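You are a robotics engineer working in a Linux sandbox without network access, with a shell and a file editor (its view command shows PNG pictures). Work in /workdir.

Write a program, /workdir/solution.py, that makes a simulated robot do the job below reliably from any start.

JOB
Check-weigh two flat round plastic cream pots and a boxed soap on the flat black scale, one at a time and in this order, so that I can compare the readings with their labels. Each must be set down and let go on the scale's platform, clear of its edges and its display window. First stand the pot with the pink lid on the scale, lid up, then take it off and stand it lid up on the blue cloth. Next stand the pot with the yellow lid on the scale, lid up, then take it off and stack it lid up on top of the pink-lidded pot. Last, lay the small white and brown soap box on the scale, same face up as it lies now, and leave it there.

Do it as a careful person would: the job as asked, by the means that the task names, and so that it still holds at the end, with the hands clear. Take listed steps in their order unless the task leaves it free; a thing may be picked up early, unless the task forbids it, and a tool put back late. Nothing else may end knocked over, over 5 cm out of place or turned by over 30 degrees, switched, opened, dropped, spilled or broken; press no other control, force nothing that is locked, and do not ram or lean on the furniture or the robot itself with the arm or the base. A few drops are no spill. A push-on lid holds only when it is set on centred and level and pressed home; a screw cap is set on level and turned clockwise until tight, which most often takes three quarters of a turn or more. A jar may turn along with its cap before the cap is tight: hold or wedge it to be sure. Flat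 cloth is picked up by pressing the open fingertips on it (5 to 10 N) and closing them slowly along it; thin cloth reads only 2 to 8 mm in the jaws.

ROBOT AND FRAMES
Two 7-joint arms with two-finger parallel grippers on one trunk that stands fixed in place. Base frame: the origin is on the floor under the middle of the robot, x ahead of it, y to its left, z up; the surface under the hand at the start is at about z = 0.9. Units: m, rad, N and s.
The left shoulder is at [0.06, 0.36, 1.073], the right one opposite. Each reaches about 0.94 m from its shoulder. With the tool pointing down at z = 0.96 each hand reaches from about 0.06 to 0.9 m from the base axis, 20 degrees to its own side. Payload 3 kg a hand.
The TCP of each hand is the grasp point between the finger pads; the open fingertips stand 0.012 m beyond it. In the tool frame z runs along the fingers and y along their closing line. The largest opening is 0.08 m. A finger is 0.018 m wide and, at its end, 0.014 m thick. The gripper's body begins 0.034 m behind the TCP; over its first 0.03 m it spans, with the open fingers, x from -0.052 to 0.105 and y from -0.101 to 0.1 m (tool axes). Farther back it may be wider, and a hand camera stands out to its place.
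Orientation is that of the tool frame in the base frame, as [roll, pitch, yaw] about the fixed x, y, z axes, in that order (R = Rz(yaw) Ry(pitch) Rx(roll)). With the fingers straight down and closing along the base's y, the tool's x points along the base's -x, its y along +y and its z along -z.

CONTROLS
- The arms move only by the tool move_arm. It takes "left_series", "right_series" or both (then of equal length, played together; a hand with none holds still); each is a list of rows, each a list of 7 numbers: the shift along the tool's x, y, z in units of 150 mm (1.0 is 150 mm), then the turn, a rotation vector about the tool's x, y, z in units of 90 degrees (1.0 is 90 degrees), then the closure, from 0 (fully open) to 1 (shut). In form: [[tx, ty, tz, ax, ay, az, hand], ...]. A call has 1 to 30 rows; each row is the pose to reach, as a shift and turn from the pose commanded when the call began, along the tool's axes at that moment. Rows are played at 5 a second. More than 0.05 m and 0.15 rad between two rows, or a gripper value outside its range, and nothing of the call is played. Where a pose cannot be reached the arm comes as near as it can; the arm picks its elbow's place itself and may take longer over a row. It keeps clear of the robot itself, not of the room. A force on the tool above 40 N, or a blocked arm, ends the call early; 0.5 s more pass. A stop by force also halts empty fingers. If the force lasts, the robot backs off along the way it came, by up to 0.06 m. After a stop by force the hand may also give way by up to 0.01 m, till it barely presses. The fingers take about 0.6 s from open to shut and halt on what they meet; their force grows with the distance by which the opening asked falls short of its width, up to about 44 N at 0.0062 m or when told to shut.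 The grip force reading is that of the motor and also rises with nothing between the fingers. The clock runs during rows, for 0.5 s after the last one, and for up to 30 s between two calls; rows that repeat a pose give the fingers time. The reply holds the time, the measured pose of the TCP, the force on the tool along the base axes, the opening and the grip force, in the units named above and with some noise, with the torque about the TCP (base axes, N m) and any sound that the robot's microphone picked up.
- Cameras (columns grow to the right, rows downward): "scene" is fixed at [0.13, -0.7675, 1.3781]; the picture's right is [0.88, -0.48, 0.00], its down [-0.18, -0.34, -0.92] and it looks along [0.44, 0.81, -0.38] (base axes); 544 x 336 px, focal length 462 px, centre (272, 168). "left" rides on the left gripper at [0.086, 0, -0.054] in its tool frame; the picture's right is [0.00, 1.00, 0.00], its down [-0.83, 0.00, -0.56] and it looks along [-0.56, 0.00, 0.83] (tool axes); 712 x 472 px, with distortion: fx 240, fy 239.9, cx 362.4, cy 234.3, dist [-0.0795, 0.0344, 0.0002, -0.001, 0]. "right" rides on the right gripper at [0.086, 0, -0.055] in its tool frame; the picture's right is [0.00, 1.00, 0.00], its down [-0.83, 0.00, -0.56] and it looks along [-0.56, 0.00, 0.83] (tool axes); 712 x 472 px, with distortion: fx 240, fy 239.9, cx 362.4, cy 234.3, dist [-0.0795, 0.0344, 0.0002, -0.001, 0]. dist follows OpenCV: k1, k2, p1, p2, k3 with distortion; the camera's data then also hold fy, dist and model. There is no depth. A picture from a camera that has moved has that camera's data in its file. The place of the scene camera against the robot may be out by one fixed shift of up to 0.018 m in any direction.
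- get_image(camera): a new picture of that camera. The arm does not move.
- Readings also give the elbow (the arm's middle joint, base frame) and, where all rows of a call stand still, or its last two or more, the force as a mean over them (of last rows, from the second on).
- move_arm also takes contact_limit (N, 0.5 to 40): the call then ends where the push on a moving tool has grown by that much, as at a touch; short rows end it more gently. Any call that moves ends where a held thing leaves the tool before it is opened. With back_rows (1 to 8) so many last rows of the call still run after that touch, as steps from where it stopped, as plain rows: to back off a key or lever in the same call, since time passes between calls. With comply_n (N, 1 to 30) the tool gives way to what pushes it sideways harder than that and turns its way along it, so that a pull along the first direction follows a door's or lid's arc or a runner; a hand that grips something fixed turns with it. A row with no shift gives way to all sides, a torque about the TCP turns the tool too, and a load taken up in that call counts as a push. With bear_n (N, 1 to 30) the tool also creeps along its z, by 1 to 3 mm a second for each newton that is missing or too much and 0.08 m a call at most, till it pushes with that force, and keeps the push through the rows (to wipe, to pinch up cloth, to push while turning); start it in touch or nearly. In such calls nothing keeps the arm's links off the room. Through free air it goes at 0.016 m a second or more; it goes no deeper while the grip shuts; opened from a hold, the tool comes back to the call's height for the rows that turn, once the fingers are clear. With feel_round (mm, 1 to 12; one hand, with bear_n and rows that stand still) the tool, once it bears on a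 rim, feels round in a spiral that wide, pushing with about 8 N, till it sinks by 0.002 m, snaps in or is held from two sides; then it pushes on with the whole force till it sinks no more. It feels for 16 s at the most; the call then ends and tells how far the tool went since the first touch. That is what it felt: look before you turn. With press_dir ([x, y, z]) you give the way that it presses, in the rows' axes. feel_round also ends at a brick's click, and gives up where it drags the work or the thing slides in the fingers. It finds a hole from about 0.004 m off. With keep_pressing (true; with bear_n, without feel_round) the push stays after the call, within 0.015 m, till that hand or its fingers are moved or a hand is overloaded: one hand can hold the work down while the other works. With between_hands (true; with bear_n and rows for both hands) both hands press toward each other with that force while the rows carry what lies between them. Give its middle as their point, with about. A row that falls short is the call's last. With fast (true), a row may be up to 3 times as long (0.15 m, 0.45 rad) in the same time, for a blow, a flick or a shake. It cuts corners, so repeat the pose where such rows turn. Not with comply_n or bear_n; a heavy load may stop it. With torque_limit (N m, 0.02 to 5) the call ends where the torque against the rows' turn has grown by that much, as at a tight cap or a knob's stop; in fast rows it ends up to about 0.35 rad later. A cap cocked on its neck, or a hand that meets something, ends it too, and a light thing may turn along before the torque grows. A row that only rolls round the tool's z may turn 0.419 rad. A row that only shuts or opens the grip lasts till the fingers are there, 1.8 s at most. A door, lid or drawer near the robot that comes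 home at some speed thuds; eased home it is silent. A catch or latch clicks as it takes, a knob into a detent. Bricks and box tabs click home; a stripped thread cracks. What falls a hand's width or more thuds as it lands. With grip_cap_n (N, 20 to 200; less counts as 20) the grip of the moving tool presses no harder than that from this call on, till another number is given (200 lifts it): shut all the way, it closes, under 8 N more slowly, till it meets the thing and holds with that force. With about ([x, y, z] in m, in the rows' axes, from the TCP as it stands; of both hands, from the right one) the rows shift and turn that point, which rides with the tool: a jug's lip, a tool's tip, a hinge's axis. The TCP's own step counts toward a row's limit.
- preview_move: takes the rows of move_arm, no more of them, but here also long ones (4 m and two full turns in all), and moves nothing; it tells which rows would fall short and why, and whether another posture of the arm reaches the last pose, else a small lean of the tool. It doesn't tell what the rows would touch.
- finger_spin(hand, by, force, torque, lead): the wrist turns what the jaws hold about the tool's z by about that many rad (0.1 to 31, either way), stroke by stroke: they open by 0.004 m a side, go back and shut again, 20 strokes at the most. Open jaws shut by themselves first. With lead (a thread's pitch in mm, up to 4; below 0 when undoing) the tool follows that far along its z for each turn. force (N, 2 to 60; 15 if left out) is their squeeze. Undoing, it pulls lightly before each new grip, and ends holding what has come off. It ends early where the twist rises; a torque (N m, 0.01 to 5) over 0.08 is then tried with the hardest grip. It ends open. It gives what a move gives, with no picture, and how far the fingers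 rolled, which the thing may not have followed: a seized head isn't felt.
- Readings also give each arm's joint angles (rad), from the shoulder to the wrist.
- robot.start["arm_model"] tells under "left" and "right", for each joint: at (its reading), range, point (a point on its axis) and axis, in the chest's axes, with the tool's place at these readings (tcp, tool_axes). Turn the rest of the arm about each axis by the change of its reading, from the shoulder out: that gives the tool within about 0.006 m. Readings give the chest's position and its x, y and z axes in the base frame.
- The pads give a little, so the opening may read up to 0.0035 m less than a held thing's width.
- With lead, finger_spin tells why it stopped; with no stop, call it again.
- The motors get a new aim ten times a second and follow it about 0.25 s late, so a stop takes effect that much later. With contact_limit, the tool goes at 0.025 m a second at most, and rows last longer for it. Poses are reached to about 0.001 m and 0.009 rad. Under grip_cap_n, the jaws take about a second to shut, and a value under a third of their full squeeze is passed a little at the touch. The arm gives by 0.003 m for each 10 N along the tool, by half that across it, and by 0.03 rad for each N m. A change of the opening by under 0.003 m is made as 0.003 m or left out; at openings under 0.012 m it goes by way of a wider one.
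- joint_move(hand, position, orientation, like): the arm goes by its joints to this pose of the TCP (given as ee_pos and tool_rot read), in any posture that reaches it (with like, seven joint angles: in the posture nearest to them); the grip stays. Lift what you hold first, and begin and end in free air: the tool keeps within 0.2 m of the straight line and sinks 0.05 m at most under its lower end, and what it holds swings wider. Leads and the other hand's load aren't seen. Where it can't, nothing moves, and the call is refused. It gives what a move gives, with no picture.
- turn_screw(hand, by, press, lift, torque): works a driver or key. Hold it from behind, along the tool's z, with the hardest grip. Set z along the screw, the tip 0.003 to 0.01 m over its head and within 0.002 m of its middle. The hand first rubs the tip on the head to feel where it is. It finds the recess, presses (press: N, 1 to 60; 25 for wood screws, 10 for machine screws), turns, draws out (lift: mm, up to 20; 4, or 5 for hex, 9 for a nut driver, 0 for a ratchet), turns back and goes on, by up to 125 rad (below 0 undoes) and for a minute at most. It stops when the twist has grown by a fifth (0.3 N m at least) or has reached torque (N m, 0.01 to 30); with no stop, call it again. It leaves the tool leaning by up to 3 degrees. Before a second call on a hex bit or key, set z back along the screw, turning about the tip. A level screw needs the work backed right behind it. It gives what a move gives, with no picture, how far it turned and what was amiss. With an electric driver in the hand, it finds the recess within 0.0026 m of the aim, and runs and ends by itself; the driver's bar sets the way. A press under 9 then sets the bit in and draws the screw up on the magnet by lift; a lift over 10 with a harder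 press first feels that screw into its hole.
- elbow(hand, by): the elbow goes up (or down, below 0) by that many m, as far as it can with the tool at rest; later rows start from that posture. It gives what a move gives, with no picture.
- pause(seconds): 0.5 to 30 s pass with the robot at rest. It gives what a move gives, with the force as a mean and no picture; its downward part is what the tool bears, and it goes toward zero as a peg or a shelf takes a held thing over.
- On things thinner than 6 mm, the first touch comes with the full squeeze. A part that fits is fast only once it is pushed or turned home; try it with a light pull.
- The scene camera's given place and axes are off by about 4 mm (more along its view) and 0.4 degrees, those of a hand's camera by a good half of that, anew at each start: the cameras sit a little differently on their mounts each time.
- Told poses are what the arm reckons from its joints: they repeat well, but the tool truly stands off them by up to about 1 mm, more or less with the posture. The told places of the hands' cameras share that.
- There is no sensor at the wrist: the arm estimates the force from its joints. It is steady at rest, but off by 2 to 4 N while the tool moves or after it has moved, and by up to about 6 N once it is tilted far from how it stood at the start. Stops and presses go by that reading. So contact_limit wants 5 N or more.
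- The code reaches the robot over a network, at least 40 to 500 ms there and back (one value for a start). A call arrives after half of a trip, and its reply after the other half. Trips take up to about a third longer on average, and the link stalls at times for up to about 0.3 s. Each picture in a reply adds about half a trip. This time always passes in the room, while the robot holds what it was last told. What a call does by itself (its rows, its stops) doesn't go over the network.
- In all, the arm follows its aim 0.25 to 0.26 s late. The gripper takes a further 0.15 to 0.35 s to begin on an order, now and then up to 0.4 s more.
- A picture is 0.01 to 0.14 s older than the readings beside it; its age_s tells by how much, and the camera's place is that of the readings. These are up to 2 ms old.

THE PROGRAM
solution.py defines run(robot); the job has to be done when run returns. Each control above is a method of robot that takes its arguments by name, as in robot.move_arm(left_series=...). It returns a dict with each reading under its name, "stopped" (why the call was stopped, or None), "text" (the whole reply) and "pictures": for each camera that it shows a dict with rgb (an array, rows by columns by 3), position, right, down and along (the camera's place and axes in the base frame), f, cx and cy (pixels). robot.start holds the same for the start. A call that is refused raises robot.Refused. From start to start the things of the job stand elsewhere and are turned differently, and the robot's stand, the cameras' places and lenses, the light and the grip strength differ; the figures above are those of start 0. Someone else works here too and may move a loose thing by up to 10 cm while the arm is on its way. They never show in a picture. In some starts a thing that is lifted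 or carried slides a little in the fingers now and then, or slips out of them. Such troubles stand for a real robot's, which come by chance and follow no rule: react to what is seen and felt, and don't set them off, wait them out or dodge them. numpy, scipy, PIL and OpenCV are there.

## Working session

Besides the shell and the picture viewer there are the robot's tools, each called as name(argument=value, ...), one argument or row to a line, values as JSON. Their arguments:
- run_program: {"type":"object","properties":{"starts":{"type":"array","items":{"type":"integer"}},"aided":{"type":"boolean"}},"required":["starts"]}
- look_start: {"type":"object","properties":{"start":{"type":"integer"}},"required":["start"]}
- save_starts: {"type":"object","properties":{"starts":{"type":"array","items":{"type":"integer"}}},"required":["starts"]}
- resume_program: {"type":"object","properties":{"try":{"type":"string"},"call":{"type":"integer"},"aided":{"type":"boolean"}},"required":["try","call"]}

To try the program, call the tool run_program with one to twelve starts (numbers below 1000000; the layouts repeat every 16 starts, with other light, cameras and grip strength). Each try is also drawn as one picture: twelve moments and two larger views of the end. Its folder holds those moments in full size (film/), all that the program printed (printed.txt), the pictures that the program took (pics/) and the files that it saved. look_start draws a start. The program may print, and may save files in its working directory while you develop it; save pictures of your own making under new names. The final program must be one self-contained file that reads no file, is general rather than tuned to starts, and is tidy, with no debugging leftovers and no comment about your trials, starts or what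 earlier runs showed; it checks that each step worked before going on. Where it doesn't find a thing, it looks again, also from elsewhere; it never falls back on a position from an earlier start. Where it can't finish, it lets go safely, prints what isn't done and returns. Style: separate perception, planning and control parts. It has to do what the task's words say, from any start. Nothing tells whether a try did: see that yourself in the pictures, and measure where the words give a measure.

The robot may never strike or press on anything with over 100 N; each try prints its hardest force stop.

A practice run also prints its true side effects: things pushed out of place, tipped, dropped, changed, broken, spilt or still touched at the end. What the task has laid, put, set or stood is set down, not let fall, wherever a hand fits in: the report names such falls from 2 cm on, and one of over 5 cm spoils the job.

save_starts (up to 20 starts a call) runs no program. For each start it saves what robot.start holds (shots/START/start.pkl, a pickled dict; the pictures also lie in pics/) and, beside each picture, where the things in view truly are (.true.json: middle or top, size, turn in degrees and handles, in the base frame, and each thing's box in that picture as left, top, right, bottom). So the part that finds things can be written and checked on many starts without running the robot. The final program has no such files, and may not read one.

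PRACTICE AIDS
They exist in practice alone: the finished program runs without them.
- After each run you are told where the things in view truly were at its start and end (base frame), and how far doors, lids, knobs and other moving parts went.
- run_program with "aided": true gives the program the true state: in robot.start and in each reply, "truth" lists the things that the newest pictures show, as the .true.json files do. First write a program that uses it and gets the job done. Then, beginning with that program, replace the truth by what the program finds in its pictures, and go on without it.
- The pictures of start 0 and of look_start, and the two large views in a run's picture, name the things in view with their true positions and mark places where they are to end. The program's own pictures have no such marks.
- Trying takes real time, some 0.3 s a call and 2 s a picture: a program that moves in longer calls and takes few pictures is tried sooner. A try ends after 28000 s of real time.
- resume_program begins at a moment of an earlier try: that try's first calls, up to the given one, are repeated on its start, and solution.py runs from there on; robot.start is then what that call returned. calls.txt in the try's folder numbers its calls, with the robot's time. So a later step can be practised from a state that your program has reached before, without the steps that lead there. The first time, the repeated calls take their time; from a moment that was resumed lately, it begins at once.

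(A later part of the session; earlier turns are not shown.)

```bash
cd /workdir; cat src/b_perc.py
```

```text
# ======================================================================================
# Perception: from one picture to places in the base frame
# ======================================================================================

@dataclass
class View:
    """A picture with the place and the axes (right, down, along) of its camera."""
    picture: dict
    origin: np.ndarray
    axes: np.ndarray

    def corrected(self, error):
        """The same view with the camera shifted and turned in its own axes."""
        return View(self.picture, self.origin + error[:3] @ self.axes,
                    Rotation.from_rotvec(error[3:]).as_matrix() @ self.axes)

    def channel(self, weights):
        """A mix of the log colours; weights that sum to zero leave out light and shade."""
        rgb = cv2.GaussianBlur(np.asarray(self.picture["rgb"], np.float32), (0, 0), 0.7)
        return np.log(rgb + 12.0) @ np.asarray(weights, np.float32)

    def sample(self, image, points):
        """The image's values at a 2D array of 3D points, NaN where they are out of view."""
        p = self.picture
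        local = (points - self.origin) @ self.axes.T
        depth = np.maximum(local[..., 2], 1e-3)
        x, y = local[..., 0] / depth, local[..., 1] / depth
        k1, k2, p1, p2, k3 = p.get("dist", np.zeros(5))
        r2 = x * x + y * y
        gain = 1 + r2 * (k1 + r2 * (k2 + r2 * k3))
        col = p["cx"] - 0.5 + p["f"] * (x * gain + 2 * p1 * x * y + p2 * (r2 + 2 * x * x))
        row = p["cy"] - 0.5 + p.get("fy", p["f"]) * (y * gain + 2 * p2 * x * y + p1 * (r2 + 2 * y * y))
        seen = (r2 < 4) & (col >= 0) & (row >= 0) & (col <= image.shape[1] - 1) & (row <= image.shape[0] - 1)
        maps = [np.where(seen, m, 0).astype(np.float32) for m in (col, row)]
        return np.where(seen, cv2.remap(image, *maps, cv2.INTER_LINEAR), np.float32("nan"))

    def overview(self, z, step):
        """A grid over the part of the level plane at z that the camera sees well."""
        height = self.origin[2] - z
        middle = self.origin[:2] + self.axes[2, :2] * height
        half = np.clip(1.3 * height, 0.1, 0.5)
        return middle + grid((half, half), step)


@dataclass
class Sighting:
    """The middle of a thing's top face; its distance comes from its size in the picture."""
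    view: View
    top: np.ndarray
    yaw: float
    score: float

    def xy_at(self, z):
        """Where the line of sight to the thing meets the level plane at z."""
        ray = self.top - self.view.origin
        return (self.view.origin + ray * (z - self.view.origin[2]) / ray[2])[:2]


def grid(half, step):
    u, v = (np.arange(-round(h / step), round(h / step) + 1) * step for h in half)
    return np.stack(np.meshgrid(u, v), axis=-1)


def inside(margin, softness):
    """Goes smoothly from 0 to 1 as the margin becomes positive."""
    return 0.5 + 0.5 * np.tanh(margin / softness)


def correlation(values, pattern):
    """How well sampled values follow a pattern; -1 where too few of them are in view."""
    seen = np.isfinite(values)
    if seen.mean() < 0.85 or values[seen].std() < 1e-6:
        return -1.0
    return np.corrcoef(values[seen], pattern[seen])[0, 1]


def match_pattern(view, image, pattern, z, step, yaws, noise, count):
    """The best few (xy, yaw) of a flat pattern on the plane at z, by normalised correlation."""
    places = view.overview(z, step)
    plane = view.sample(image, at_height(places, z))
    kernel = ((pattern - pattern.mean()) / (pattern.std() * pattern.size)).astype(np.float32)
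    window, size = pattern.shape[::-1], plane.shape[::-1]
    pivot, apart = (np.array(size) - 1) / 2, min(window) // 2
    layers = np.dstack([np.nan_to_num(plane), np.isfinite(plane)]).astype(np.float32)
    peaks = []
    for yaw in yaws:
        warp = cv2.getRotationMatrix2D(tuple(pivot), np.degrees(yaw), 1.0)
        values, seen = cv2.split(cv2.warpAffine(layers, warp, size))
        variance = cv2.blur(values * values, window) - cv2.blur(values, window) ** 2
        score = cv2.filter2D(values, -1, kernel) / np.sqrt(np.maximum(variance, 0) + noise ** 2)
        score[cv2.blur(seen, window, borderType=cv2.BORDER_CONSTANT) < 0.85] = -1
        for _ in range(count):
            _, peak, _, cell = cv2.minMaxLoc(score)
            peaks.append((peak, places.mean(axis=(0, 1)) + turn((cell - pivot) * step, yaw), yaw))
            cv2.circle(score, cell, apart, -1.0, thickness=cv2.FILLED)
    best = []
    for peak, xy, yaw in sorted(peaks, key=lambda p: -p[0]):
        if peak > 0.25 and len(best) < count and all(distance(xy, other) > apart * step for other, _ in best):
            best.append((xy, yaw))
    return best


def refine_pattern(view, image, pattern, step, xy, z, yaw, free_height):
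    """Polish a match; with free_height the pattern may also move along the line of sight."""
    local = grid([(n - 1) / 2 * step for n in pattern.shape[::-1]], step)

    def pose(q):
        top = at_height(xy + q[:2] * step, z)
        nearer = 0.03 * q[3] if free_height else 0.0
        return top + (view.origin - top) * nearer, yaw + 0.05 * q[2]

    def mismatch(q):
        top, angle = pose(q)
        values = view.sample(image, at_height(top[:2] + turn(local, angle), top[2]))
        return -correlation(values, pattern)

    count = 4 if free_height else 3
    simplex = np.vstack([np.zeros(count), np.eye(count)])
    fit = minimize(mismatch, simplex[0], method="Nelder-Mead",
                   options={"initial_simplex": simplex, "xatol": 0.02, "fatol": 1e-4, "maxfev": 400})
    return Sighting(view, *pose(fit.x), -fit.fun)


def ring_edges(view, image, thing, centre):
    """Points on the inner and outer edge of a lid's coloured ring, with their true radii."""
    angles = np.linspace(0, 2 * np.pi, 72, endpoint=False)
    spokes = np.column_stack([np.cos(angles), np.sin(angles)])
    radii = np.arange(0.012, 0.052, 0.0002)
    profiles = view.sample(image, at_height(centre[:2] + spokes[:, None] * radii[:, None], centre[2]))
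    on_ring = np.flatnonzero((radii > 0.023) & (radii < 0.036))
    points, true_radii = [], []
    for spoke, profile in zip(spokes, profiles):
        if np.isnan(profile[on_ring]).any():
            continue
        peak = on_ring[np.argmax(profile[on_ring])]
        if profile[peak] < 0.25:
            continue
        off_ring = np.flatnonzero(profile < 0.5 * profile[peak])
        inner, outer = off_ring[off_ring < peak], off_ring[off_ring > peak]
        if inner.size:
            points.append(centre[:2] + spoke * radii[inner[-1]])
            true_radii.append(thing.label_radius)
        # Toward the camera the lid's skirt, not its top face, forms the outline.
        faces_away = (centre[:2] + spoke * LID_RIM_RADIUS - view.origin[:2]) @ spoke > 0
        if outer.size and faces_away:
            points.append(centre[:2] + spoke * radii[outer[0]])
            true_radii.append(LID_RIM_RADIUS)
    return np.array(points), np.array(true_radii)


def fit_lid(view, image, thing, centre):
    """Fit two concentric circles of known size to the ring's edges."""
    for _ in range(3):
        points, radii = ring_edges(view, image, thing, centre)
        if len(points) < 50:
            return None
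        fit = least_squares(lambda q: distance(points, q[:2]) - q[2] * radii, [*centre[:2], 1.0],
                            loss="cauchy", f_scale=0.0007, x_scale=[0.001, 0.001, 0.03])
        if not 0.6 < fit.x[2] < 1.6:
            return None
        centre = view.origin + (at_height(fit.x[:2], centre[2]) - view.origin) / fit.x[2]
    tolerance = 0.0008 + 0.003 * distance(centre, view.origin)
    return Sighting(view, centre, 0.0, np.sum(np.abs(fit.fun) < tolerance) / 100)


def find_lid(view, thing):
    """Find a pot that stands lid up on the counter, the scale or the other pot."""
    image = view.channel(thing.tint)
    step = 0.003
    radius = np.linalg.norm(grid((0.048, 0.048), step), axis=-1)
    ring = inside(radius - thing.label_radius, 0.002) * inside(LID_RADIUS - radius, 0.002)
    found = []
    for foot in (COUNTER_Z, SCALE_Z, CLOTH_Z + PINK.height):
        z = foot + thing.height
        if view.origin[2] - z > 0.05:
            matches = match_pattern(view, np.clip(image, 0, 0.8), ring, z, step, [0.0], noise=0.15, count=2)
            found += [fit_lid(view, image, thing, at_height(xy, z)) for xy, _ in matches]
    return max((s for s in found if s and s.score > 0.7), key=lambda s: s.score, default=None)


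def lid_shows_under_hand(view, thing, top):
    """Past a held pot the near edge of the lid below shows, and that colour nowhere beside it."""
    offsets = grid((0.09, 0.09), 0.002)
    radius = np.linalg.norm(offsets, axis=-1)
    back = view.origin[:2] - top[:2]
    toward_camera = offsets @ back / np.linalg.norm(back)
    coloured = view.sample(view.channel(thing.tint), at_height(top[:2] + offsets, top[2])) > 0.35
    edge = (toward_camera > 0.028) & (radius < LID_RADIUS)
    beside = (toward_camera > 0.015) & (radius > 0.056)
    return coloured[edge].mean() > 0.5 and coloured[beside].mean() < 0.04


def soap_print(step):
    """Brownness of the box's top face and its surround: lettering over a band with a bowl."""
    u, v = np.moveaxis(grid(np.add(SOAP_HALF, 0.008), step), -1, 0)

    def box(middle, half_length, half_width):
        return inside(half_length - np.abs(u), 0.002) * inside(half_width - np.abs(v - middle), 0.002)

    def oval(middle, half_length, half_width):
        return inside(half_width * (1 - np.hypot(u / half_length, (v - middle) / half_width)), 0.002)

    band = box(0.0, 0.045, 0.031) * inside(-0.0105 - 0.0015 * np.tanh(u / 0.01) - v, 0.002)
    bowl, oats = oval(-0.008, 0.018, 0.015), oval(-0.0065, 0.016, 0.0065)
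    return band * (1 - bowl) + 0.2 * oats + 0.22 * box(0.0115, 0.038, 0.004) + 0.12 * box(0.024, 0.016, 0.003)


def is_soap(sighting, lightness):
    """The bowl and the lettering have to show: a plain brown bar has neither."""

    def light(middle, half):
        patch = sighting.top[:2] + turn(middle + grid(half, 0.001), sighting.yaw)
        return sighting.view.sample(lightness, at_height(patch, sighting.top[2])).mean()

    band = np.max([light((u, -0.02), (0.008, 0.004)) for u in (-0.03, 0.03)])
    bowl = light((0, -0.016), (0.007, 0.003))
    title = light((0, 0.011), (0.036, 0.002))
    white = np.min([light((0, v), (0.036, 0.001)) for v in (0.003, 0.0185)])
    return bowl - band > 0.12 and white - band > 0.15 and white - title > 0.05


def find_soap(view):
    """Find the soap box by the print on its top face."""
    brownness, lightness = view.channel((1, 0, -1)), view.channel((0, 0, 1))
    brownness -= np.median(brownness)
    coarse, fine = 0.003, 0.0015
    pattern = soap_print(coarse)
    pattern -= 0.5 * pattern.mean(axis=1, keepdims=True)    # less weight on long straight edges
    yaws = np.radians(range(0, 360, 10))
    found = []
    for z in (COUNTER_Z + SOAP.height, SCALE_Z + SOAP.height):
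        for xy, yaw in match_pattern(view, brownness, pattern, z, coarse, yaws, noise=0.05, count=3):
            found.append(refine_pattern(view, brownness, soap_print(fine), fine, xy, z, yaw, free_height=True))
    return max((s for s in found if s.score > 0.68 and is_soap(s, lightness)), key=lambda s: s.score, default=None)


@dataclass
class Scale:
    middle: np.ndarray
    yaw: float
    display: np.ndarray         # unit vector from the middle to the display, None if not seen

    def depth_inside(self, xy):
        """How far points lie inside the platform's edges; negative outside."""
        return SCALE_HALF - np.abs(turn(np.subtract(xy, self.middle), -self.yaw)).max(axis=-1)

    def clearance(self, xy):
        """Distance to the edges and to the display, or to every place the display could have."""
        sides = turn([(1, 0), (0, 1), (-1, 0), (0, -1)], self.yaw) if self.display is None else [self.display]
        to_display = DISPLAY_OFFSET - DISPLAY_HALF[0] - np.max(np.dot(sides, np.subtract(xy, self.middle)))
        return min(self.depth_inside(xy), to_display)


def find_scale(view):
    """Find the black square, then the side that has the pale display."""
    grey = view.channel((1 / 3, 1 / 3, 1 / 3))
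    image = np.clip((grey - np.percentile(grey, 85)) / 0.3 + 2.7, -1, 1)
    step = 0.005
    outline = inside(np.abs(grid((0.175, 0.175), step)).max(axis=-1) - SCALE_HALF, 0.003)
    matches = match_pattern(view, image, outline, SCALE_Z, step, np.radians(range(-45, 45, 5)), noise=0.2, count=1)
    if not matches:
        return None
    xy, yaw = matches[0]
    sighting = refine_pattern(view, image, outline, step, xy, SCALE_Z, yaw, free_height=False)
    middle = sighting.top[:2]
    whole = view.sample(grey, at_height(middle + turn(grid((0.155, 0.155), step), sighting.yaw), SCALE_Z))
    if sighting.score < 0.6 or np.isfinite(whole).mean() < 0.98:
        return None
    patch = grid(np.add(DISPLAY_HALF, 0.012), 0.002)
    window = inside((DISPLAY_HALF - np.abs(patch)).min(axis=-1), 0.004)
    likeness = {}
    for side in sighting.yaw + np.arange(4) * np.pi / 2:
        values = view.sample(grey, at_height(middle + turn(patch + (DISPLAY_OFFSET, 0), side), SCALE_Z))
        likeness[side] = correlation(values, window) if np.nanstd(values) > 0.2 else -1.0
    side = max(likeness, key=likeness.get)
    return Scale(middle, sighting.yaw, turn((1, 0), side) if likeness[side] > 0.6 else None)


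@dataclass
class Cloth:
    middle: np.ndarray
    outline: np.ndarray

    def clearance(self, xy):
        """How far a point lies inside the cloth's outline; negative outside."""
        return cv2.pointPolygonTest(self.outline, (float(xy[0]), float(xy[1])), True)


def find_cloth(view):
    """Find the largest blue patch on the counter."""
    grey = view.channel((1 / 3, 1 / 3, 1 / 3))
    blueness = view.channel((-1, 0, 1))
    blueness -= np.median(blueness[(grey >= np.percentile(grey, 65)) & (grey <= np.percentile(grey, 90))])
    step = 0.004
    places = view.overview(CLOTH_Z, step)
    blue = view.sample(blueness, at_height(places, CLOTH_Z)) > 0.17
    blue = cv2.morphologyEx(blue.astype(np.uint8), cv2.MORPH_OPEN, np.ones((5, 5), np.uint8))
    count, labels, stats, _ = cv2.connectedComponentsWithStats(blue)
    areas = stats[1:, cv2.CC_STAT_AREA] * step ** 2
    if count < 2 or not 0.025 < areas.max() < 0.09:
        return None
    outline = cv2.convexHull(places[labels == 1 + np.argmax(areas)].astype(np.float32))
    moments = cv2.moments(outline)
    return Cloth(np.array([moments["m10"], moments["m01"]]) / moments["m00"], outline)


def find_thing(view, thing):
    return find_lid(view, thing) if thing.is_pot else find_soap(view)


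def fit_mount(sightings, z):
    """The camera's mounting error that makes sightings of one lid at height z agree, or None."""
    rays = [s.view.axes @ (s.top - s.view.origin) for s in sightings]

    def residuals(q):
        errors = [q[:3] / 0.003, q[3:6] / 0.006]
        for sighting, ray in zip(sightings, rays):
            view = sighting.view.corrected(q[:6])
            corrected = Sighting(view, view.origin + ray @ view.axes, 0.0, 0.0)
            errors.append((corrected.xy_at(z) - q[6:]) / 0.0005)
        return np.concatenate(errors)

    fit = least_squares(residuals, np.r_[np.zeros(6), sightings[-1].xy_at(z)], x_scale=0.001)
    return fit.x[:6] if np.sum(fit.fun ** 2) < 40 else None
```

```bash
cd /workdir; cat src/c_plan.py src/d_ctrl.py
```

```text
# ======================================================================================
# Planning: what stands where, how to grip it, where it goes and along which way
# ======================================================================================

COUNTER, CLOTH, SCALE, PINK_LID = "the counter", "the blue cloth", "the scale", "the pink-lidded pot"

FINGERTIP = 0.012               # from the TCP to the fingers' ends
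HOVER = 0.055                   # of the TCP over a thing's top for a close look
TRAVEL_Z = 1.08                 # at which an empty hand crosses the counter
OVERLOOK_Z = 1.2                # from which a hand's camera sees the whole scale or cloth
CARRY_CLEARANCE = 0.022         # under a carried thing; leaves room for it to slide in the fingers
STACK_TOLERANCE = 0.006
YAW_RANGE = {"left": (-1.9, 1.5), "right": (-0.9, 1.9)}
REST = {"left": (0.40, 0.52, 1.2), "right": (0.42, -0.3, 1.2)}
SURVEY = {"left": [(0.42, 0.25, 1.27), (0.40, 0.45, 1.24), (0.55, 0.33, 1.24), (0.36, 0.13, 1.27)],
          "right": [(0.48, -0.28, 1.27), (0.62, -0.36, 1.24), (0.36, -0.36, 1.27), (0.45, 0.0, 1.24)]}


@dataclass
class Pose:
    xy: np.ndarray
    foot: float                 # height of the thing's underside
    yaw: float
    support: str                # None if it rests on something unknown


class Reach:
    """Where an arm gets to with its fingers pointing down."""

    def __init__(self, start, side):
        model = start["arm_model"][side]
        shoulder, elbow, wrist = (np.array(model["point"][joint]) for joint in (1, 3, 4))
        self.shoulder = np.array(start["chest position"]) + shoulder @ np.array(start["chest axes"])
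        self.span = 0.972 * (distance(shoulder, elbow) + distance(elbow, wrist))
        hand = model["tcp"] - wrist
        self.drop = hand @ model["tool_axes"][2]
        self.lead = np.sqrt(hand @ hand - self.drop ** 2)

    def nearest(self, point):
        """The point itself, or the one at its height that is just in reach."""
        offset = np.subtract(point[:2], self.shoulder[:2])
        limit = self.lead + np.sqrt(self.span ** 2 - (point[2] + self.drop - self.shoulder[2]) ** 2)
        return at_height(self.shoulder[:2] + offset * min(1.0, limit / np.linalg.norm(offset)), point[2])

    def overlook(self, xy):
        return self.nearest((xy[0] - 0.05, xy[1], OVERLOOK_Z))


class Layout:
    """Where everything was last seen."""

    def __init__(self):
        self.scale = None
        self.cloth = None
        self.poses = {}

    def level(self, support):
        if support == PINK_LID:
            return self.poses[PINK].foot + PINK.height
        return {COUNTER: COUNTER_Z, CLOTH: CLOTH_Z, SCALE: SCALE_Z}[support]

    def covers(self, support, xy):
        if support == PINK_LID:
            return distance(xy, self.poses[PINK].xy) < LID_RADIUS
        if support == SCALE:
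            return self.scale.depth_inside(xy) > 0
        return support == COUNTER or self.cloth.clearance(xy) > 0

    def record(self, thing, sighting):
        """Stand a sighted thing on the support that fits both its place and its apparent size."""
        foot = sighting.top[2] - thing.height
        slack = 0.004 + 0.08 * distance(sighting.top, sighting.view.origin)
        pose = Pose(sighting.top[:2], foot, sighting.yaw, None)
        for support in [PINK_LID] * (thing is YELLOW and PINK in self.poses) + [SCALE, CLOTH, COUNTER]:
            xy = sighting.xy_at(self.level(support) + thing.height)
            if abs(foot - self.level(support)) < slack and self.covers(support, xy):
                pose = Pose(xy, self.level(support), sighting.yaw, support)
                break
        self.poses[thing] = pose
        return pose

    def fits(self, thing, support, xy):
        """Would the thing be well placed at xy, with room to spare all round?"""
        if support == PINK_LID:
            return distance(xy, self.poses[PINK].xy) < STACK_TOLERANCE
        surface = self.scale if support == SCALE else self.cloth
        return surface.clearance(xy) > thing.radius + 0.01

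    def is_placed(self, thing, support):
        pose = self.poses[thing]
        return pose.support == support and self.fits(thing, support, pose.xy)

    def skyline(self, points, margin, without):
        """The height of whatever known thing lies within the margin of each point."""
        tops = np.where(self.scale.depth_inside(points) > -margin, SCALE_Z, COUNTER_Z)
        for thing, pose in self.poses.items():
            if thing is not without:
                near = distance(points, pose.xy) < thing.radius + margin
                tops = np.where(near, np.maximum(tops, pose.foot + thing.height), tops)
        return tops


def plan_spot(layout, support, reach):
    """The middle of the support's free area, or as near to it as the arm gets."""
    if support == PINK_LID:
        return layout.poses[PINK].xy
    if support == CLOTH:
        middle = layout.cloth.middle
    elif layout.scale.display is None:
        middle = layout.scale.middle
    else:
        middle = layout.scale.middle - 0.02 * layout.scale.display
    return reach.nearest(at_height(middle, TRAVEL_Z))[:2]


def plan_grasp(layout, thing, present_yaw):
    """The TCP and yaw at which the open fingers get deepest round the thing without landing on another."""
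    pose = layout.poses[thing]
    if thing.is_pot:
        yaws = [0.0, 0.4, -0.4, 0.8, -0.8, 1.2, 1.6, 1.9]
    else:
        yaws = sorted(wrap(pose.yaw, np.pi) + np.pi * np.array([-1, 0, 1]), key=lambda y: abs(y - present_yaw))
    lowest, highest = YAW_RANGE[thing.hand]
    fingers = [(x, side * y) for x in (-0.009, 0.009) for y in (0.04, 0.058) for side in (-1, 1)]

    def height(yaw):
        below = layout.skyline(pose.xy + turn(fingers, yaw), 0.005, thing).max()
        return max(pose.foot + thing.grip_height, below + FINGERTIP + 0.002)

    yaw = min((y for y in yaws if lowest <= y <= highest), key=height)
    return at_height(pose.xy, height(yaw)), yaw


def plan_carry(layout, thing, start_xy, end_xy, end_level):
    """Places of a carried thing's underside: a straight, low way that rises over what is in it."""
    count = int(distance(start_xy, end_xy) / 0.02) + 2
    points = np.linspace(start_xy, end_xy, count)
    needed = np.maximum(layout.skyline(points, 0.075, thing), SCALE_Z)
    needed[-1] = max(needed[-1], end_level)
    ramps = needed[None, :] - 0.7 * distance(points[:, None], points[None, :])
    return np.column_stack([points, ramps.max(axis=1) + CARRY_CLEARANCE])


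# ======================================================================================
# Control: one arm with its gripper and camera
# ======================================================================================

GRIP_FORCE = 20
TOUCH_FORCE = 5
ROWS_PER_CALL = 22
TURN_PER_ROW = 0.12
FREE_STEP, CARRY_STEP, LIFT_STEP, TOUCH_STEP = 0.04, 0.025, 0.012, 0.002     # per row of 0.2 s


class Unfinished(Exception):
    """The job cannot go on."""


def fingers_down(yaw):
    return Rotation.from_euler("xyz", [np.pi, 0, np.pi + yaw])


class Arm:
    def __init__(self, robot, side):
        self.robot, self.side = robot, side
        self.reply = robot.start
        self.closure = 0.0
        self.reach = Reach(robot.start, side)
        picture, to_tool = robot.start["pictures"][side], self.rotation.inv()
        self.camera_place = to_tool.apply(picture["position"] - self.tcp)
        self.camera_axes = to_tool.apply([picture[axis] for axis in ("right", "down", "along")])
        self.camera_error = np.zeros(6)

    @property
    def tcp(self):
        return np.array(self.reply[f"{self.side}_ee_pos"])

    @property
    def rotation(self):
        return Rotation.from_euler("xyz", self.reply[f"{self.side}_tool_rot"])

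    @property
    def yaw(self):
        return wrap(self.reply[f"{self.side}_tool_rot"][2] - np.pi, 2 * np.pi)

    @property
    def opening(self):
        return self.reply[f"{self.side}_gripper_width"]

    def wait(self, seconds):
        self.reply = self.robot.pause(seconds=seconds)

    def look(self):
        """A new picture, posed from the TCP so that it shares the fingers' frame."""
        self.wait(0.5)
        picture = self.robot.get_image(camera=self.side)["pictures"][self.side]
        view = View(picture, self.tcp + self.rotation.apply(self.camera_place), self.rotation.apply(self.camera_axes))
        return view.corrected(self.camera_error)

    def play(self, rows, **options):
        self.reply = self.robot.move_arm(**{f"{self.side}_series": rows}, **options)
        return not self.reply["stopped"]

    def follow(self, waypoints, yaw, step, **options):
        """Pass through the waypoints while turning to the yaw; False if the move was stopped."""
        corners = np.vstack([self.tcp, waypoints])
        lengths = np.r_[0, np.cumsum(distance(corners[1:], corners[:-1]))]
        count = int(max(lengths[-1] / step, abs(yaw - self.yaw) / TURN_PER_ROW)) + 1
        stations = np.linspace(0, lengths[-1], count + 1)[1:]
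        points = np.column_stack([np.interp(stations, lengths, axis) for axis in corners.T])
        yaws = np.linspace(self.yaw, yaw, count + 1)[1:]
        for part in np.array_split(np.arange(count), -(-count // ROWS_PER_CALL)):
            to_tool = self.rotation.inv()
            rows = [[*(to_tool.apply(points[i] - self.tcp) / 0.15).tolist(),
                     *((to_tool * fingers_down(yaws[i])).as_rotvec() / (np.pi / 2)).tolist(),
                     self.closure] for i in part]
            if not self.play(rows, **options):
                return False
        return True

    def settle(self, point, yaw):
        """Take out what is left of the error after a longer move; False if the arm can't."""
        for _ in range(3):
            if distance(self.tcp, point) < 0.0012 and abs(self.yaw - yaw) < 0.02:
                return True
            if not self.follow([point], yaw, LIFT_STEP):
                return False
        return distance(self.tcp, point) < 0.003 and abs(self.yaw - yaw) < 0.05

    def travel(self, point, yaw=0.0):
        """Move the empty hand, by way of a safe height unless the place is close by."""
        point = np.asarray(point, float)
        way = [point]
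        if distance(self.tcp[:2], point[:2]) > 0.03:
            way = [at_height(p[:2], max(p[2], TRAVEL_Z)) for p in (self.tcp, point)] + way
        if not self.follow(way, yaw, FREE_STEP):
            raise Unfinished(f"the {self.side} arm was stopped on its way: {self.reply['stopped']}")

    def rise(self, z):
        """Go straight up; False if the move was stopped."""
        return z <= self.tcp[2] or self.follow([at_height(self.tcp[:2], z)], self.yaw, LIFT_STEP)

    def lower(self, point, yaw, expected_z, step=TOUCH_STEP):
        """Go down to the point or to a touch; True at a touch. One above expected_z is tried again."""
        before = np.inf
        for _ in range(6):
            if self.follow([point], yaw, step, contact_limit=TOUCH_FORCE):
                return False
            if self.tcp[2] < expected_z + 0.003 or before - self.tcp[2] < 0.001:
                break
            before = self.tcp[2]
        return True

    def set_grip(self, closure):
        self.closure = closure
        self.play([[0.0] * 6 + [closure]] * 2, grip_cap_n=GRIP_FORCE)

    def holds(self, thing):
        return self.closure > 0 and abs(self.opening - thing.grip_width) < 0.006

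    def release(self):
        for _ in range(3):
            self.set_grip(0.0)
            if self.opening > 0.078:
                return
        raise Unfinished(f"the {self.side} gripper does not open")
```

```bash
cd /workdir; cat src/e_job.py src/z_log.py; cat build.sh
```

```text
# ======================================================================================
# The job: look, move, check, and try again where a step did not work
# ======================================================================================

ATTEMPTS = 5
READING_TIME = 3.0              # seconds for which each reading is left on show


@dataclass
class Load:
    """A thing in the fingers."""
    thing: Thing
    origin: Pose
    grip_height: float


class Job:
    def __init__(self, robot):
        self.arms = {side: Arm(robot, side) for side in ("left", "right")}
        self.layout = Layout()
        self.load = None

    def steps(self):
        return [
            ("find the scale, the cloth and the pots", self.prepare),
            ("weigh the pink-lidded pot", lambda: self.weigh(PINK)),
            ("stand the pink-lidded pot on the blue cloth", lambda: self.bring(PINK, CLOTH)),
            ("weigh the yellow-lidded pot", lambda: self.weigh(YELLOW)),
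            ("stack the yellow-lidded pot on the pink-lidded one", self.stack),
            ("lay the soap box on the scale", lambda: self.weigh(SOAP)),
            ("check the stack once more", lambda: self.ensure(YELLOW, PINK_LID)),
        ]

    # ---- looking

    def search(self, arm, find, name, near=None):
        """Look from one place after another till `find` sees something."""
        spots = list(SURVEY[arm.side])
        if near is not None:
            spots = [arm.reach.overlook(near + offset) for offset in ((0, 0), (-0.06, -0.05), (0.08, -0.03))] + spots
        for spot in spots:
            arm.travel(arm.reach.nearest(spot))
            found = find(arm.look())
            if found:
                return found
        raise Unfinished(f"the {name} is nowhere to be seen the right way up")

    def locate(self, thing):
        """Find a thing from above, first around the place where it was last seen."""
        last = self.layout.poses.get(thing)
        sighting = self.search(self.arms[thing.hand], lambda view: find_thing(view, thing), thing.name,
                               last.xy if last else None)
        self.layout.record(thing, sighting)
        return sighting

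    def hover_point(self, thing):
        pose = self.layout.poses[thing]
        return at_height(pose.xy, pose.foot + thing.height + HOVER)

    def prepare(self):
        left, right = self.arms["left"], self.arms["right"]
        self.layout.scale = self.search(left, find_scale, "scale")
        left.travel(REST["left"])
        self.layout.cloth = self.search(right, find_cloth, "blue cloth")
        self.locate(YELLOW)
        self.locate(PINK)
        self.calibrate(right, PINK)

    def calibrate(self, arm, thing):
        """The open fingers barely clear a lid: true up the camera on one, seen from several sides."""
        for _ in range(3):
            sightings = [self.locate(thing)]
            for yaw in (0.8, -0.8, 0.0):
                arm.travel(self.hover_point(thing), yaw)
                sightings.append(find_thing(arm.look(), thing))
            error = fit_mount(sightings, self.layout.poses[thing].foot + thing.height) if all(sightings) else None
            if error is not None:
                arm.camera_error = error
                return
        print("The hand camera could not be trued up; going on with its told place.")

    def look_closely(self, thing, yaw):
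        """Look from just over the thing, and from a little aside if glare hides it; True if seen."""
        arm, hover = self.arms[thing.hand], self.hover_point(thing)
        for offset in ((0, 0, 0), (-0.025, 0.0, 0.07), (0.0, -0.025, 0.03)):
            arm.travel(arm.reach.nearest(hover + offset), yaw)
            sighting = find_thing(arm.look(), thing)
            if sighting:
                self.layout.record(thing, sighting)
                return not (thing.is_pot and any(offset))
        self.locate(thing)
        return False

    def is_in_place(self, thing, support):
        """Look from above at the thing and at what it should stand on."""
        sighting = self.locate(thing)
        if support == SCALE:
            self.layout.scale = find_scale(sighting.view) or self.layout.scale
        elif support == CLOTH:
            self.layout.cloth = find_cloth(sighting.view) or self.layout.cloth
        self.layout.record(thing, sighting)
        return self.layout.is_placed(thing, support)

    # ---- handling

    def line_up(self, thing):
        """Hover over the thing till a close look shows it where it was expected; gives the grasp."""
        arm = self.arms[thing.hand]
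        if thing not in self.layout.poses:
            self.locate(thing)
        for _ in range(ATTEMPTS):
            aim, aim_yaw = plan_grasp(self.layout, thing, arm.yaw)
            if not self.look_closely(thing, aim_yaw):
                continue
            grasp, yaw = plan_grasp(self.layout, thing, arm.yaw)
            if distance(grasp[:2], aim[:2]) < 0.012 and abs(yaw - aim_yaw) < 0.15:
                if not arm.settle(self.hover_point(thing), yaw):
                    raise Unfinished(f"the {thing.name} is out of reach")
                return grasp, yaw
        raise Unfinished(f"no steady close view of the {thing.name} was to be had")

    def take(self, thing):
        """Close the fingers on the thing; True if they hold it as planned."""
        arm = self.arms[thing.hand]
        grasp, yaw = self.line_up(thing)
        pose, hover = self.layout.poses[thing], self.hover_point(thing)
        if arm.lower(grasp, yaw, grasp[2], step=0.005):
            arm.rise(arm.tcp[2] + 0.002)
        if arm.tcp[2] - FINGERTIP < pose.foot + thing.height - 0.006:
            arm.set_grip(1.0)
            if arm.holds(thing):
                self.load = Load(thing, pose, arm.tcp[2] - pose.foot)
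                return True
            arm.release()
        arm.rise(hover[2])
        return False

    def still_held(self):
        self.arms[self.load.thing.hand].wait(1.0)
        return self.arms[self.load.thing.hand].holds(self.load.thing)

    def carry(self, xy, level):
        """Lift the load and carry it to just over xy; False if it was lost or met something."""
        thing = self.load.thing
        arm = self.arms[thing.hand]
        way = plan_carry(self.layout, thing, arm.tcp[:2], xy, level) + (0, 0, self.load.grip_height)
        return (arm.rise(way[0, 2]) and arm.holds(thing)
                and arm.follow(way[1:], 0.0, CARRY_STEP) and arm.holds(thing)
                and arm.settle(way[-1], 0.0))

    def touch_down(self, xy, level):
        """Lower the load; True if it comes to rest at about that level."""
        arm = self.arms[self.load.thing.hand]
        resting_z = level + self.load.grip_height
        touched = arm.lower(at_height(xy, resting_z - 0.015), 0.0, resting_z)
        return touched and arm.tcp[2] < resting_z + CARRY_CLEARANCE and self.still_held()

    def let_go(self):
        """Open the fingers and draw them straight up off the load."""
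        thing, grip_height = self.load.thing, self.load.grip_height
        arm = self.arms[thing.hand]
        self.layout.poses[thing] = Pose(arm.tcp[:2], arm.tcp[2] - grip_height, arm.yaw, None)
        arm.release()
        self.load = None
        arm.rise(self.hover_point(thing)[2])

    def abandon_carry(self):
        """Put the load back where it came from, or clear the hand if it has slipped out."""
        thing, origin = self.load.thing, self.load.origin
        arm = self.arms[thing.hand]
        if self.still_held():
            self.carry(origin.xy, origin.foot)
        if arm.opening > 0.01:
            arm.lower(at_height(arm.tcp[:2], COUNTER_Z + FINGERTIP), arm.yaw, COUNTER_Z, step=0.003)
        else:
            arm.rise(arm.tcp[2] + 0.03)
        self.let_go()

    def line_up_on_base(self):
        """With the other pot in hand, sight the pink lid from beside it and move over it."""
        arm = self.arms[YELLOW.hand]
        for offset in ((0, 0.1), (0, 0.1), (-0.08, 0.12), (0.02, 0.18), (0, -0.1)):
            level = self.layout.level(PINK_LID)
            beside = arm.reach.nearest(at_height(self.layout.poses[PINK].xy + offset, TRAVEL_Z))
            if not self.carry(beside[:2], level):
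                return False
            sighting = find_lid(arm.look(), PINK)
            if sighting:
                base, level = self.layout.record(PINK, sighting), self.layout.level(PINK_LID)
                if not self.carry(base.xy, level):
                    return False
                if lid_shows_under_hand(arm.look(), PINK, at_height(base.xy, level)):
                    return True
        return False

    def deliver(self, support):
        """Carry the load to its spot on the support and lower it; True once it rests there."""
        thing = self.load.thing
        if support == PINK_LID and not self.line_up_on_base():
            return False
        spot, level = plan_spot(self.layout, support, self.arms[thing.hand].reach), self.layout.level(support)
        if support != PINK_LID and not self.carry(spot, level):
            return False
        return self.touch_down(spot, level)

    # ---- steps

    def bring(self, thing, support):
        """Set the thing down on the support, let go of it and see that it is well placed."""
        for _ in range(ATTEMPTS):
            if not self.take(thing):
                print(f"No hold on the {thing.name}; looking again.")
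            elif not self.deliver(support):
                print(f"The {thing.name} did not get to {support} in the fingers; looking again.")
                self.abandon_carry()
                self.locate(thing)
            else:
                self.let_go()
                if self.is_in_place(thing, support):
                    return
                print(f"The {thing.name} is not well placed on {support}; taking it again.")
        raise Unfinished(f"the {thing.name} could not be set on {support}")

    def ensure(self, thing, support):
        if not self.is_in_place(thing, support):
            print(f"The {thing.name} is no longer well placed on {support}; putting it back.")
            self.bring(thing, support)

    def weigh(self, thing):
        self.bring(thing, SCALE)
        self.arms[thing.hand].wait(READING_TIME)

    def stack(self):
        self.ensure(PINK, CLOTH)
        self.bring(YELLOW, PINK_LID)

    def withdraw(self):
        """Set down whatever is still held and take both hands clear."""
        if self.load:
            self.abandon_carry()
        for side, arm in self.arms.items():
            arm.travel(REST[side])


def run(robot):
    job = Job(robot)
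    to_do = job.steps()
    try:
        while to_do:
            name, step = to_do[0]
            step()
            print(f"Done: {name}.")
            to_do.pop(0)
    except (Unfinished, robot.Refused) as trouble:
        print(f"Stopped: {trouble}. Not done: {'; '.join(name for name, _ in to_do)}.")
    try:
        job.withdraw()
    except (Unfinished, robot.Refused) as trouble:
        print(f"The hands could not be taken clear: {trouble}.")


import pickle as _pk
class _Spy:
    def __init__(s,r): s._r=r; s.start=r.start; s.Refused=r.Refused; s.log=[]; s.last=r.start
    def __getattr__(s,n):
        f=getattr(s._r,n)
        def g(**kw):
            r=f(**kw)
            with open('log.txt','a') as o:
                if n=='get_image':
                    h=kw['camera']; o.write('look %s\n'%h)
                    s.log.append(dict(tag='',cam=h,pic={k:v for k,v in r['pictures'][h].items() if k!='rgb'},truth=r.get('truth',[]),tcp=s.last[h+'_ee_pos'],rot=s.last[h+'_tool_rot'],width=s.last[h+'_gripper_width'])); _pk.dump(s.log,open('log.pkl','wb'))
                else:
                    s.last=r
                    if n=='move_arm':
                        h='left' if 'left_series' in kw else 'right'
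                        o.write('%s %s n=%d %s %s yaw=%.3f F=%s w=%s %s %s\n'%(r['clock'],h,len(kw[h+'_series']),'touch' if 'contact_limit' in kw else '',r[h+'_ee_pos'],wrap(r[h+'_tool_rot'][2]-np.pi,2*np.pi),r[h+'_ft_force'],r[h+'_gripper_width'],(r['stopped'] or '')[:110],[x for x in r['text'].split('\n') if 'sound' in x or 'hear' in x or 'short' in x] or ''))
            return r
        return g
_rec=Layout.record
def _record(self,thing,s):
    p=_rec(self,thing,s)
    with open('log.txt','a') as o: o.write('   seen %s %s foot=%.4f (size %.4f) yaw=%.1f %s score=%.2f\n'%(thing.name,p.xy.round(4),p.foot,s.top[2]-thing.height,np.degrees(p.yaw),p.support,s.score))
    return p
Layout.record=_record
_run=run
def run(robot): _run(_Spy(robot))
#!/bin/sh
# usage: build.sh [extra files]
cd /workdir; cat src/a_head.py src/b_perc.py src/c_plan.py src/d_ctrl.py src/e_job.py > final.py; cat final.py "$@" > solution.py; python3 -c "import ast;ast.parse(open('solution.py').read())"
```

```bash
cd /workdir; ls runs/006_start3; cat runs/006_start3/log.txt | cut -c1-200 | head -150
```

```text
calls.txt
film
film.png
log.pkl
log.txt
pics
printed.txt
solution.py
1.5 left n=4  [0.4199, 0.2503, 1.269] yaw=-0.000 F=[0.1, -1.2, 0.6] w=0.08  
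look left
5.3 left n=7  [0.3998, 0.5203, 1.1996] yaw=-0.002 F=[-0.7, 0.0, 1.3] w=0.08  
6.6 right n=2  [0.4797, -0.28, 1.2698] yaw=-0.004 F=[-0.3, 0.4, -0.4] w=0.08  
look right
9.2 right n=1  [0.4805, -0.28, 1.2698] yaw=0.006 F=[-0.1, 0.1, -0.5] w=0.08  
look right
   seen yellow-lidded pot [ 0.5251 -0.2881] foot=0.9000 (size 0.8867) yaw=0.0 the counter score=1.14
11.8 right n=1  [0.4802, -0.28, 1.2699] yaw=-0.004 F=[-0.3, 0.3, -0.7] w=0.08  
look right
   seen pink-lidded pot [ 0.4862 -0.1495] foot=0.9000 (size 0.8931) yaw=0.0 the counter score=1.13
15.1 right n=4  [0.4355, -0.1493, 1.201] yaw=-0.004 F=[-0.8, -0.8, -1.8] w=0.08  
look right
   seen pink-lidded pot [ 0.4857 -0.1483] foot=0.9000 (size 0.8967) yaw=0.0 the counter score=1.13
18.9 right n=7  [0.4858, -0.148, 1.0072] yaw=0.812 F=[0.0, -0.1, 0.0] w=0.08  
look right
24.1 right n=14  [0.4859, -0.1486, 1.0077] yaw=-0.803 F=[-0.3, -0.5, 0.6] w=0.08  
look right
27.9 right n=7  [0.4859, -0.1482, 1.0087] yaw=0.002 F=[0.5, -0.2, -0.8] w=0.08  
look right
30.5 right n=1  [0.4848, -0.1485, 1.0075] yaw=0.001 F=[0.8, -0.7, -1.1] w=0.08  
look right
   seen pink-lidded pot [ 0.4901 -0.151 ] foot=0.9000 (size 0.8998) yaw=0.0 the counter score=1.17
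33.1 right n=1  [0.4909, -0.1508, 1.008] yaw=-0.002 F=[0.0, 0.6, -1.2] w=0.08  
37.3 right n=17 touch [0.4896, -0.151, 0.9285] yaw=-0.002 F=[1.2, 0.7, -0.4] w=0.08  
39.4 right n=2  [0.4896, -0.151, 0.9282] yaw=-0.002 F=[1.5, 0.6, -0.6] w=0.0629  
41.0 right n=4  [0.4897, -0.1512, 0.9735] yaw=-0.002 F=[0.1, -0.1, -2.7] w=0.0629  
44.3 right n=13  [0.5222, 0.1582, 0.9735] yaw=-0.000 F=[-0.8, -0.3, -0.6] w=0.0629  
47.9 right n=19 touch [0.5229, 0.1577, 0.9522] yaw=0.001 F=[-0.6, 0.8, -1.4] w=0.0629 stopped in row 14 (right hand): the force on the tool changed by as much as was asked; the commanded pose now  
51.2 right n=2  [0.523, 0.1578, 0.9524] yaw=0.001 F=[-0.5, 0.8, 0.4] w=0.0799  
53.3 right n=7  [0.5224, 0.1582, 1.0316] yaw=0.001 F=[-0.5, 0.4, -0.5] w=0.0799  
55.1 right n=5  [0.4736, 0.1581, 1.2002] yaw=-0.002 F=[0.5, 0.4, -1.4] w=0.0799  
look right
   seen pink-lidded pot [0.5242 0.1578] foot=0.9240 (size 0.9389) yaw=0.0 the scale score=1.04
   seen pink-lidded pot [0.5242 0.1578] foot=0.9240 (size 0.9389) yaw=0.0 the scale score=1.04
62.4 right n=5  [0.5234, 0.1576, 1.0324] yaw=-0.000 F=[-0.3, -0.1, -0.4] w=0.0799  
look right
   seen pink-lidded pot [0.5235 0.1578] foot=0.9240 (size 0.9264) yaw=0.0 the scale score=1.18
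68.2 right n=17 touch [0.5241, 0.158, 0.9518] yaw=-0.001 F=[0.5, -0.4, -0.7] w=0.0799  
70.3 right n=2  [0.5241, 0.1579, 0.9516] yaw=-0.001 F=[0.6, -0.1, -0.7] w=0.0629  
71.4 right n=2  [0.5242, 0.158, 0.9737] yaw=-0.000 F=[1.0, -0.1, -2.6] w=0.0629  
74.8 right n=13  [0.6576, -0.1264, 0.973] yaw=0.001 F=[1.1, 0.7, -2.7] w=0.0629  
77.9 right n=12  [0.782, -0.3908, 0.9747] yaw=0.001 F=[-1.1, 0.1, -2.3] w=0.0629  
78.9 right n=1  [0.7811, -0.3904, 0.9736] yaw=0.001 F=[0.0, 0.5, -2.2] w=0.0629  
82.6 right n=15 touch [0.7817, -0.3903, 0.9443] yaw=0.001 F=[0.0, -0.8, -1.1] w=0.0629  
85.1 right n=14 touch [0.7808, -0.3908, 0.9321] yaw=0.000 F=[-1.6, -0.1, 0.5] w=0.0629 stopped in row 9 (right hand): the force on the tool changed by as much as was asked; the commanded pose now l 
88.4 right n=2  [0.7808, -0.3907, 0.9311] yaw=0.000 F=[-1.0, -0.4, -0.2] w=0.0799  
90.6 right n=7  [0.7813, -0.3905, 1.013] yaw=0.000 F=[-0.2, 0.8, 0.4] w=0.0799  
92.3 right n=5  [0.7301, -0.3912, 1.1998] yaw=-0.001 F=[-0.8, 1.2, -0.8] w=0.0799  
look right
   seen pink-lidded pot [ 0.7806 -0.3911] foot=0.9035 (size 0.9098) yaw=0.0 the blue cloth score=1.14
   seen pink-lidded pot [ 0.7806 -0.3911] foot=0.9035 (size 0.9098) yaw=0.0 the blue cloth score=1.14
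96.6 right n=9  [0.5251, -0.2885, 1.0071] yaw=-0.004 F=[-0.6, -0.3, -0.2] w=0.0799  
look right
   seen yellow-lidded pot [ 0.5295 -0.2906] foot=0.9000 (size 0.8994) yaw=0.0 the counter score=1.16
99.2 right n=1  [0.5299, -0.2909, 1.0083] yaw=0.007 F=[-0.7, 0.1, -0.1] w=0.0799  
103.3 right n=17 touch [0.5295, -0.2903, 0.9275] yaw=-0.004 F=[-0.7, -0.4, 0.0] w=0.0799  
105.2 right n=2  [0.5295, -0.2904, 0.9277] yaw=-0.004 F=[-0.5, -0.3, 0.0] w=0.0629  
106.8 right n=4  [0.5292, -0.2904, 0.9736] yaw=-0.004 F=[-0.3, -0.3, -1.4] w=0.0634  
111.3 right n=18  [0.5278, 0.1544, 0.9722] yaw=-0.002 F=[-0.5, 0.2, -1.5] w=0.0634  
112.2 right n=1  [0.5269, 0.1539, 0.9744] yaw=-0.002 F=[-1.0, -0.1, -1.6] w=0.0634  
114.9 right n=19 touch [0.5272, 0.1546, 0.9613] yaw=-0.002 F=[-0.7, 1.0, -0.5] w=0.0634 stopped in row 10 (right hand): the force on the tool changed by as much as was asked; the commanded pose now  
116.3 right n=13 touch [0.5274, 0.1548, 0.9613] yaw=-0.002 F=[-0.6, 0.5, 0.0] w=0.0634 stopped in row 3 (right hand): the force on the tool changed by as much as was asked; the commanded pose now l 
119.4 right n=2  [0.5275, 0.1548, 0.9613] yaw=-0.002 F=[-0.3, 0.7, 0.0] w=0.08  
121.5 right n=7  [0.5266, 0.1544, 1.0414] yaw=0.000 F=[-0.5, 0.8, -0.4] w=0.08  
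123.3 right n=5  [0.4776, 0.1552, 1.1998] yaw=-0.002 F=[0.7, -0.1, 0.8] w=0.08  
look right
   seen yellow-lidded pot [0.5271 0.1554] foot=0.9240 (size 0.9240) yaw=0.0 the scale score=1.09
   seen yellow-lidded pot [0.5271 0.1554] foot=0.9240 (size 0.9240) yaw=0.0 the scale score=1.09
132.9 right n=16  [0.7325, -0.3911, 1.2029] yaw=0.004 F=[0.2, -1.5, -2.0] w=0.08  
look right
   seen pink-lidded pot [ 0.7804 -0.3914] foot=0.9035 (size 0.9101) yaw=0.0 the blue cloth score=1.15
   seen pink-lidded pot [ 0.7804 -0.3914] foot=0.9035 (size 0.9101) yaw=0.0 the blue cloth score=1.15
138.9 right n=17  [0.527, 0.1553, 1.0315] yaw=0.002 F=[-0.8, -0.3, -1.5] w=0.08  
look right
   seen yellow-lidded pot [0.5271 0.155 ] foot=0.9240 (size 0.9235) yaw=0.0 the scale score=1.15
144.5 right n=16 touch [0.5272, 0.155, 0.9526] yaw=0.002 F=[1.2, 0.9, 0.9] w=0.08  
146.4 right n=2  [0.5272, 0.155, 0.9522] yaw=0.002 F=[1.3, 0.9, 0.8] w=0.0629  
147.6 right n=2  [0.5277, 0.1551, 0.9742] yaw=0.002 F=[0.8, -0.8, -3.0] w=0.0629  
152.5 right n=21  [0.7787, -0.292, 1.0086] yaw=-0.004 F=[0.5, 1.4, -2.1] w=0.0629  
153.4 right n=1  [0.7804, -0.2913, 1.0064] yaw=-0.004 F=[0.6, 0.4, -2.7] w=0.0629  
look right
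   seen pink-lidded pot [ 0.7809 -0.3921] foot=0.9035 (size 0.9056) yaw=0.0 the blue cloth score=1.11
156.0 right n=1  [0.7804, -0.2915, 1.0065] yaw=-0.004 F=[0.6, 0.3, -2.8] w=0.0629  
157.9 right n=5  [0.7813, -0.3923, 1.0073] yaw=0.006 F=[0.0, -0.8, -1.4] w=0.0629  
look right
163.3 right n=19 touch [0.7814, -0.3922, 0.9852] yaw=0.006 F=[0.7, -0.4, 0.3] w=0.0629 stopped in row 15 (right hand): the force on the tool changed by as much as was asked; the commanded pose now  
166.6 right n=2  [0.7813, -0.3922, 0.984] yaw=-0.004 F=[0.1, 0.2, -0.3] w=0.0799  
168.7 right n=7  [0.7806, -0.3922, 1.0656] yaw=-0.004 F=[0.7, -0.3, -0.1] w=0.0799  
170.3 right n=4  [0.7324, -0.3932, 1.199] yaw=0.006 F=[0.3, -1.0, 0.2] w=0.0799  
look right
   seen yellow-lidded pot [ 0.7821 -0.3928] foot=0.9565 (size 0.9500) yaw=0.0 the pink-lidded pot score=1.11
   seen yellow-lidded pot [ 0.7821 -0.3928] foot=0.9565 (size 0.9500) yaw=0.0 the pink-lidded pot score=1.11
174.3 left n=8  [0.4204, 0.2496, 1.2691] yaw=0.004 F=[0.0, 1.6, 0.8] w=0.08  
look left
   seen soap box [0.4199 0.4174] foot=0.9000 (size 0.8812) yaw=271.6 the counter score=0.94
180.2 left n=13  [0.4202, 0.4175, 0.9889] yaw=-1.547 F=[-0.9, 0.1, 0.9] w=0.08  
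look left
   seen soap box [0.4209 0.4208] foot=0.9000 (size 0.8958) yaw=271.5 the counter score=0.79
183.0 left n=1  [0.4209, 0.4208, 0.9889] yaw=-1.543 F=[-1.2, -0.4, 0.5] w=0.08  
186.6 left n=14 touch [0.4212, 0.4217, 0.9205] yaw=-1.550 F=[-0.7, 1.8, -0.9] w=0.08  
188.7 left n=2  [0.4212, 0.4213, 0.9206] yaw=-1.550 F=[-0.9, 1.5, -0.8] w=0.0614  
190.2 left n=4  [0.4206, 0.421, 0.9661] yaw=-1.552 F=[-0.8, 0.9, 0.1] w=0.0614  
193.6 left n=13  [0.5282, 0.1555, 0.9671] yaw=0.001 F=[-0.4, 0.7, -0.1] w=0.0614  
194.5 left n=1  [0.5268, 0.1555, 0.9674] yaw=-0.001 F=[0.0, 1.0, -0.2] w=0.0614  
198.1 left n=19 touch [0.5281, 0.1551, 0.9443] yaw=-0.002 F=[-0.4, 0.9, 2.1] w=0.0614 stopped in row 14 (left hand): the force on the tool changed by as much as was asked; the commanded pose now l 
201.4 left n=2  [0.5276, 0.155, 0.9445] yaw=0.007 F=[0.1, 1.4, 1.9] w=0.08  
203.3 left n=6  [0.5274, 0.155, 1.0129] yaw=0.007 F=[-0.7, -0.8, 1.6] w=0.08  
205.1 left n=5  [0.4786, 0.1553, 1.1999] yaw=-0.002 F=[-0.5, 1.7, 0.4] w=0.08  
look left
   seen soap box [0.53  0.155] foot=0.9240 (size 0.9138) yaw=1.4 the scale score=0.93
   seen soap box [0.53  0.155] foot=0.9240 (size 0.9138) yaw=1.4 the scale score=0.93
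212.2 right n=1  [0.7319, -0.3926, 1.1999] yaw=0.006 F=[0.6, -0.2, -0.2] w=0.0799  
look right
   seen yellow-lidded pot [ 0.7822 -0.3929] foot=0.9565 (size 0.9503) yaw=0.0 the pink-lidded pot score=1.13
   seen yellow-lidded pot [ 0.7822 -0.3929] foot=0.9565 (size 0.9503) yaw=0.0 the pink-lidded pot score=1.13
217.4 left n=10  [0.4007, 0.5193, 1.2006] yaw=-0.002 F=[-1.6, 1.7, 2.3] w=0.08  
220.7 right n=9  [0.4217, -0.2988, 1.1991] yaw=-0.006 F=[-0.1, -0.6, 0.4] w=0.0799  
```

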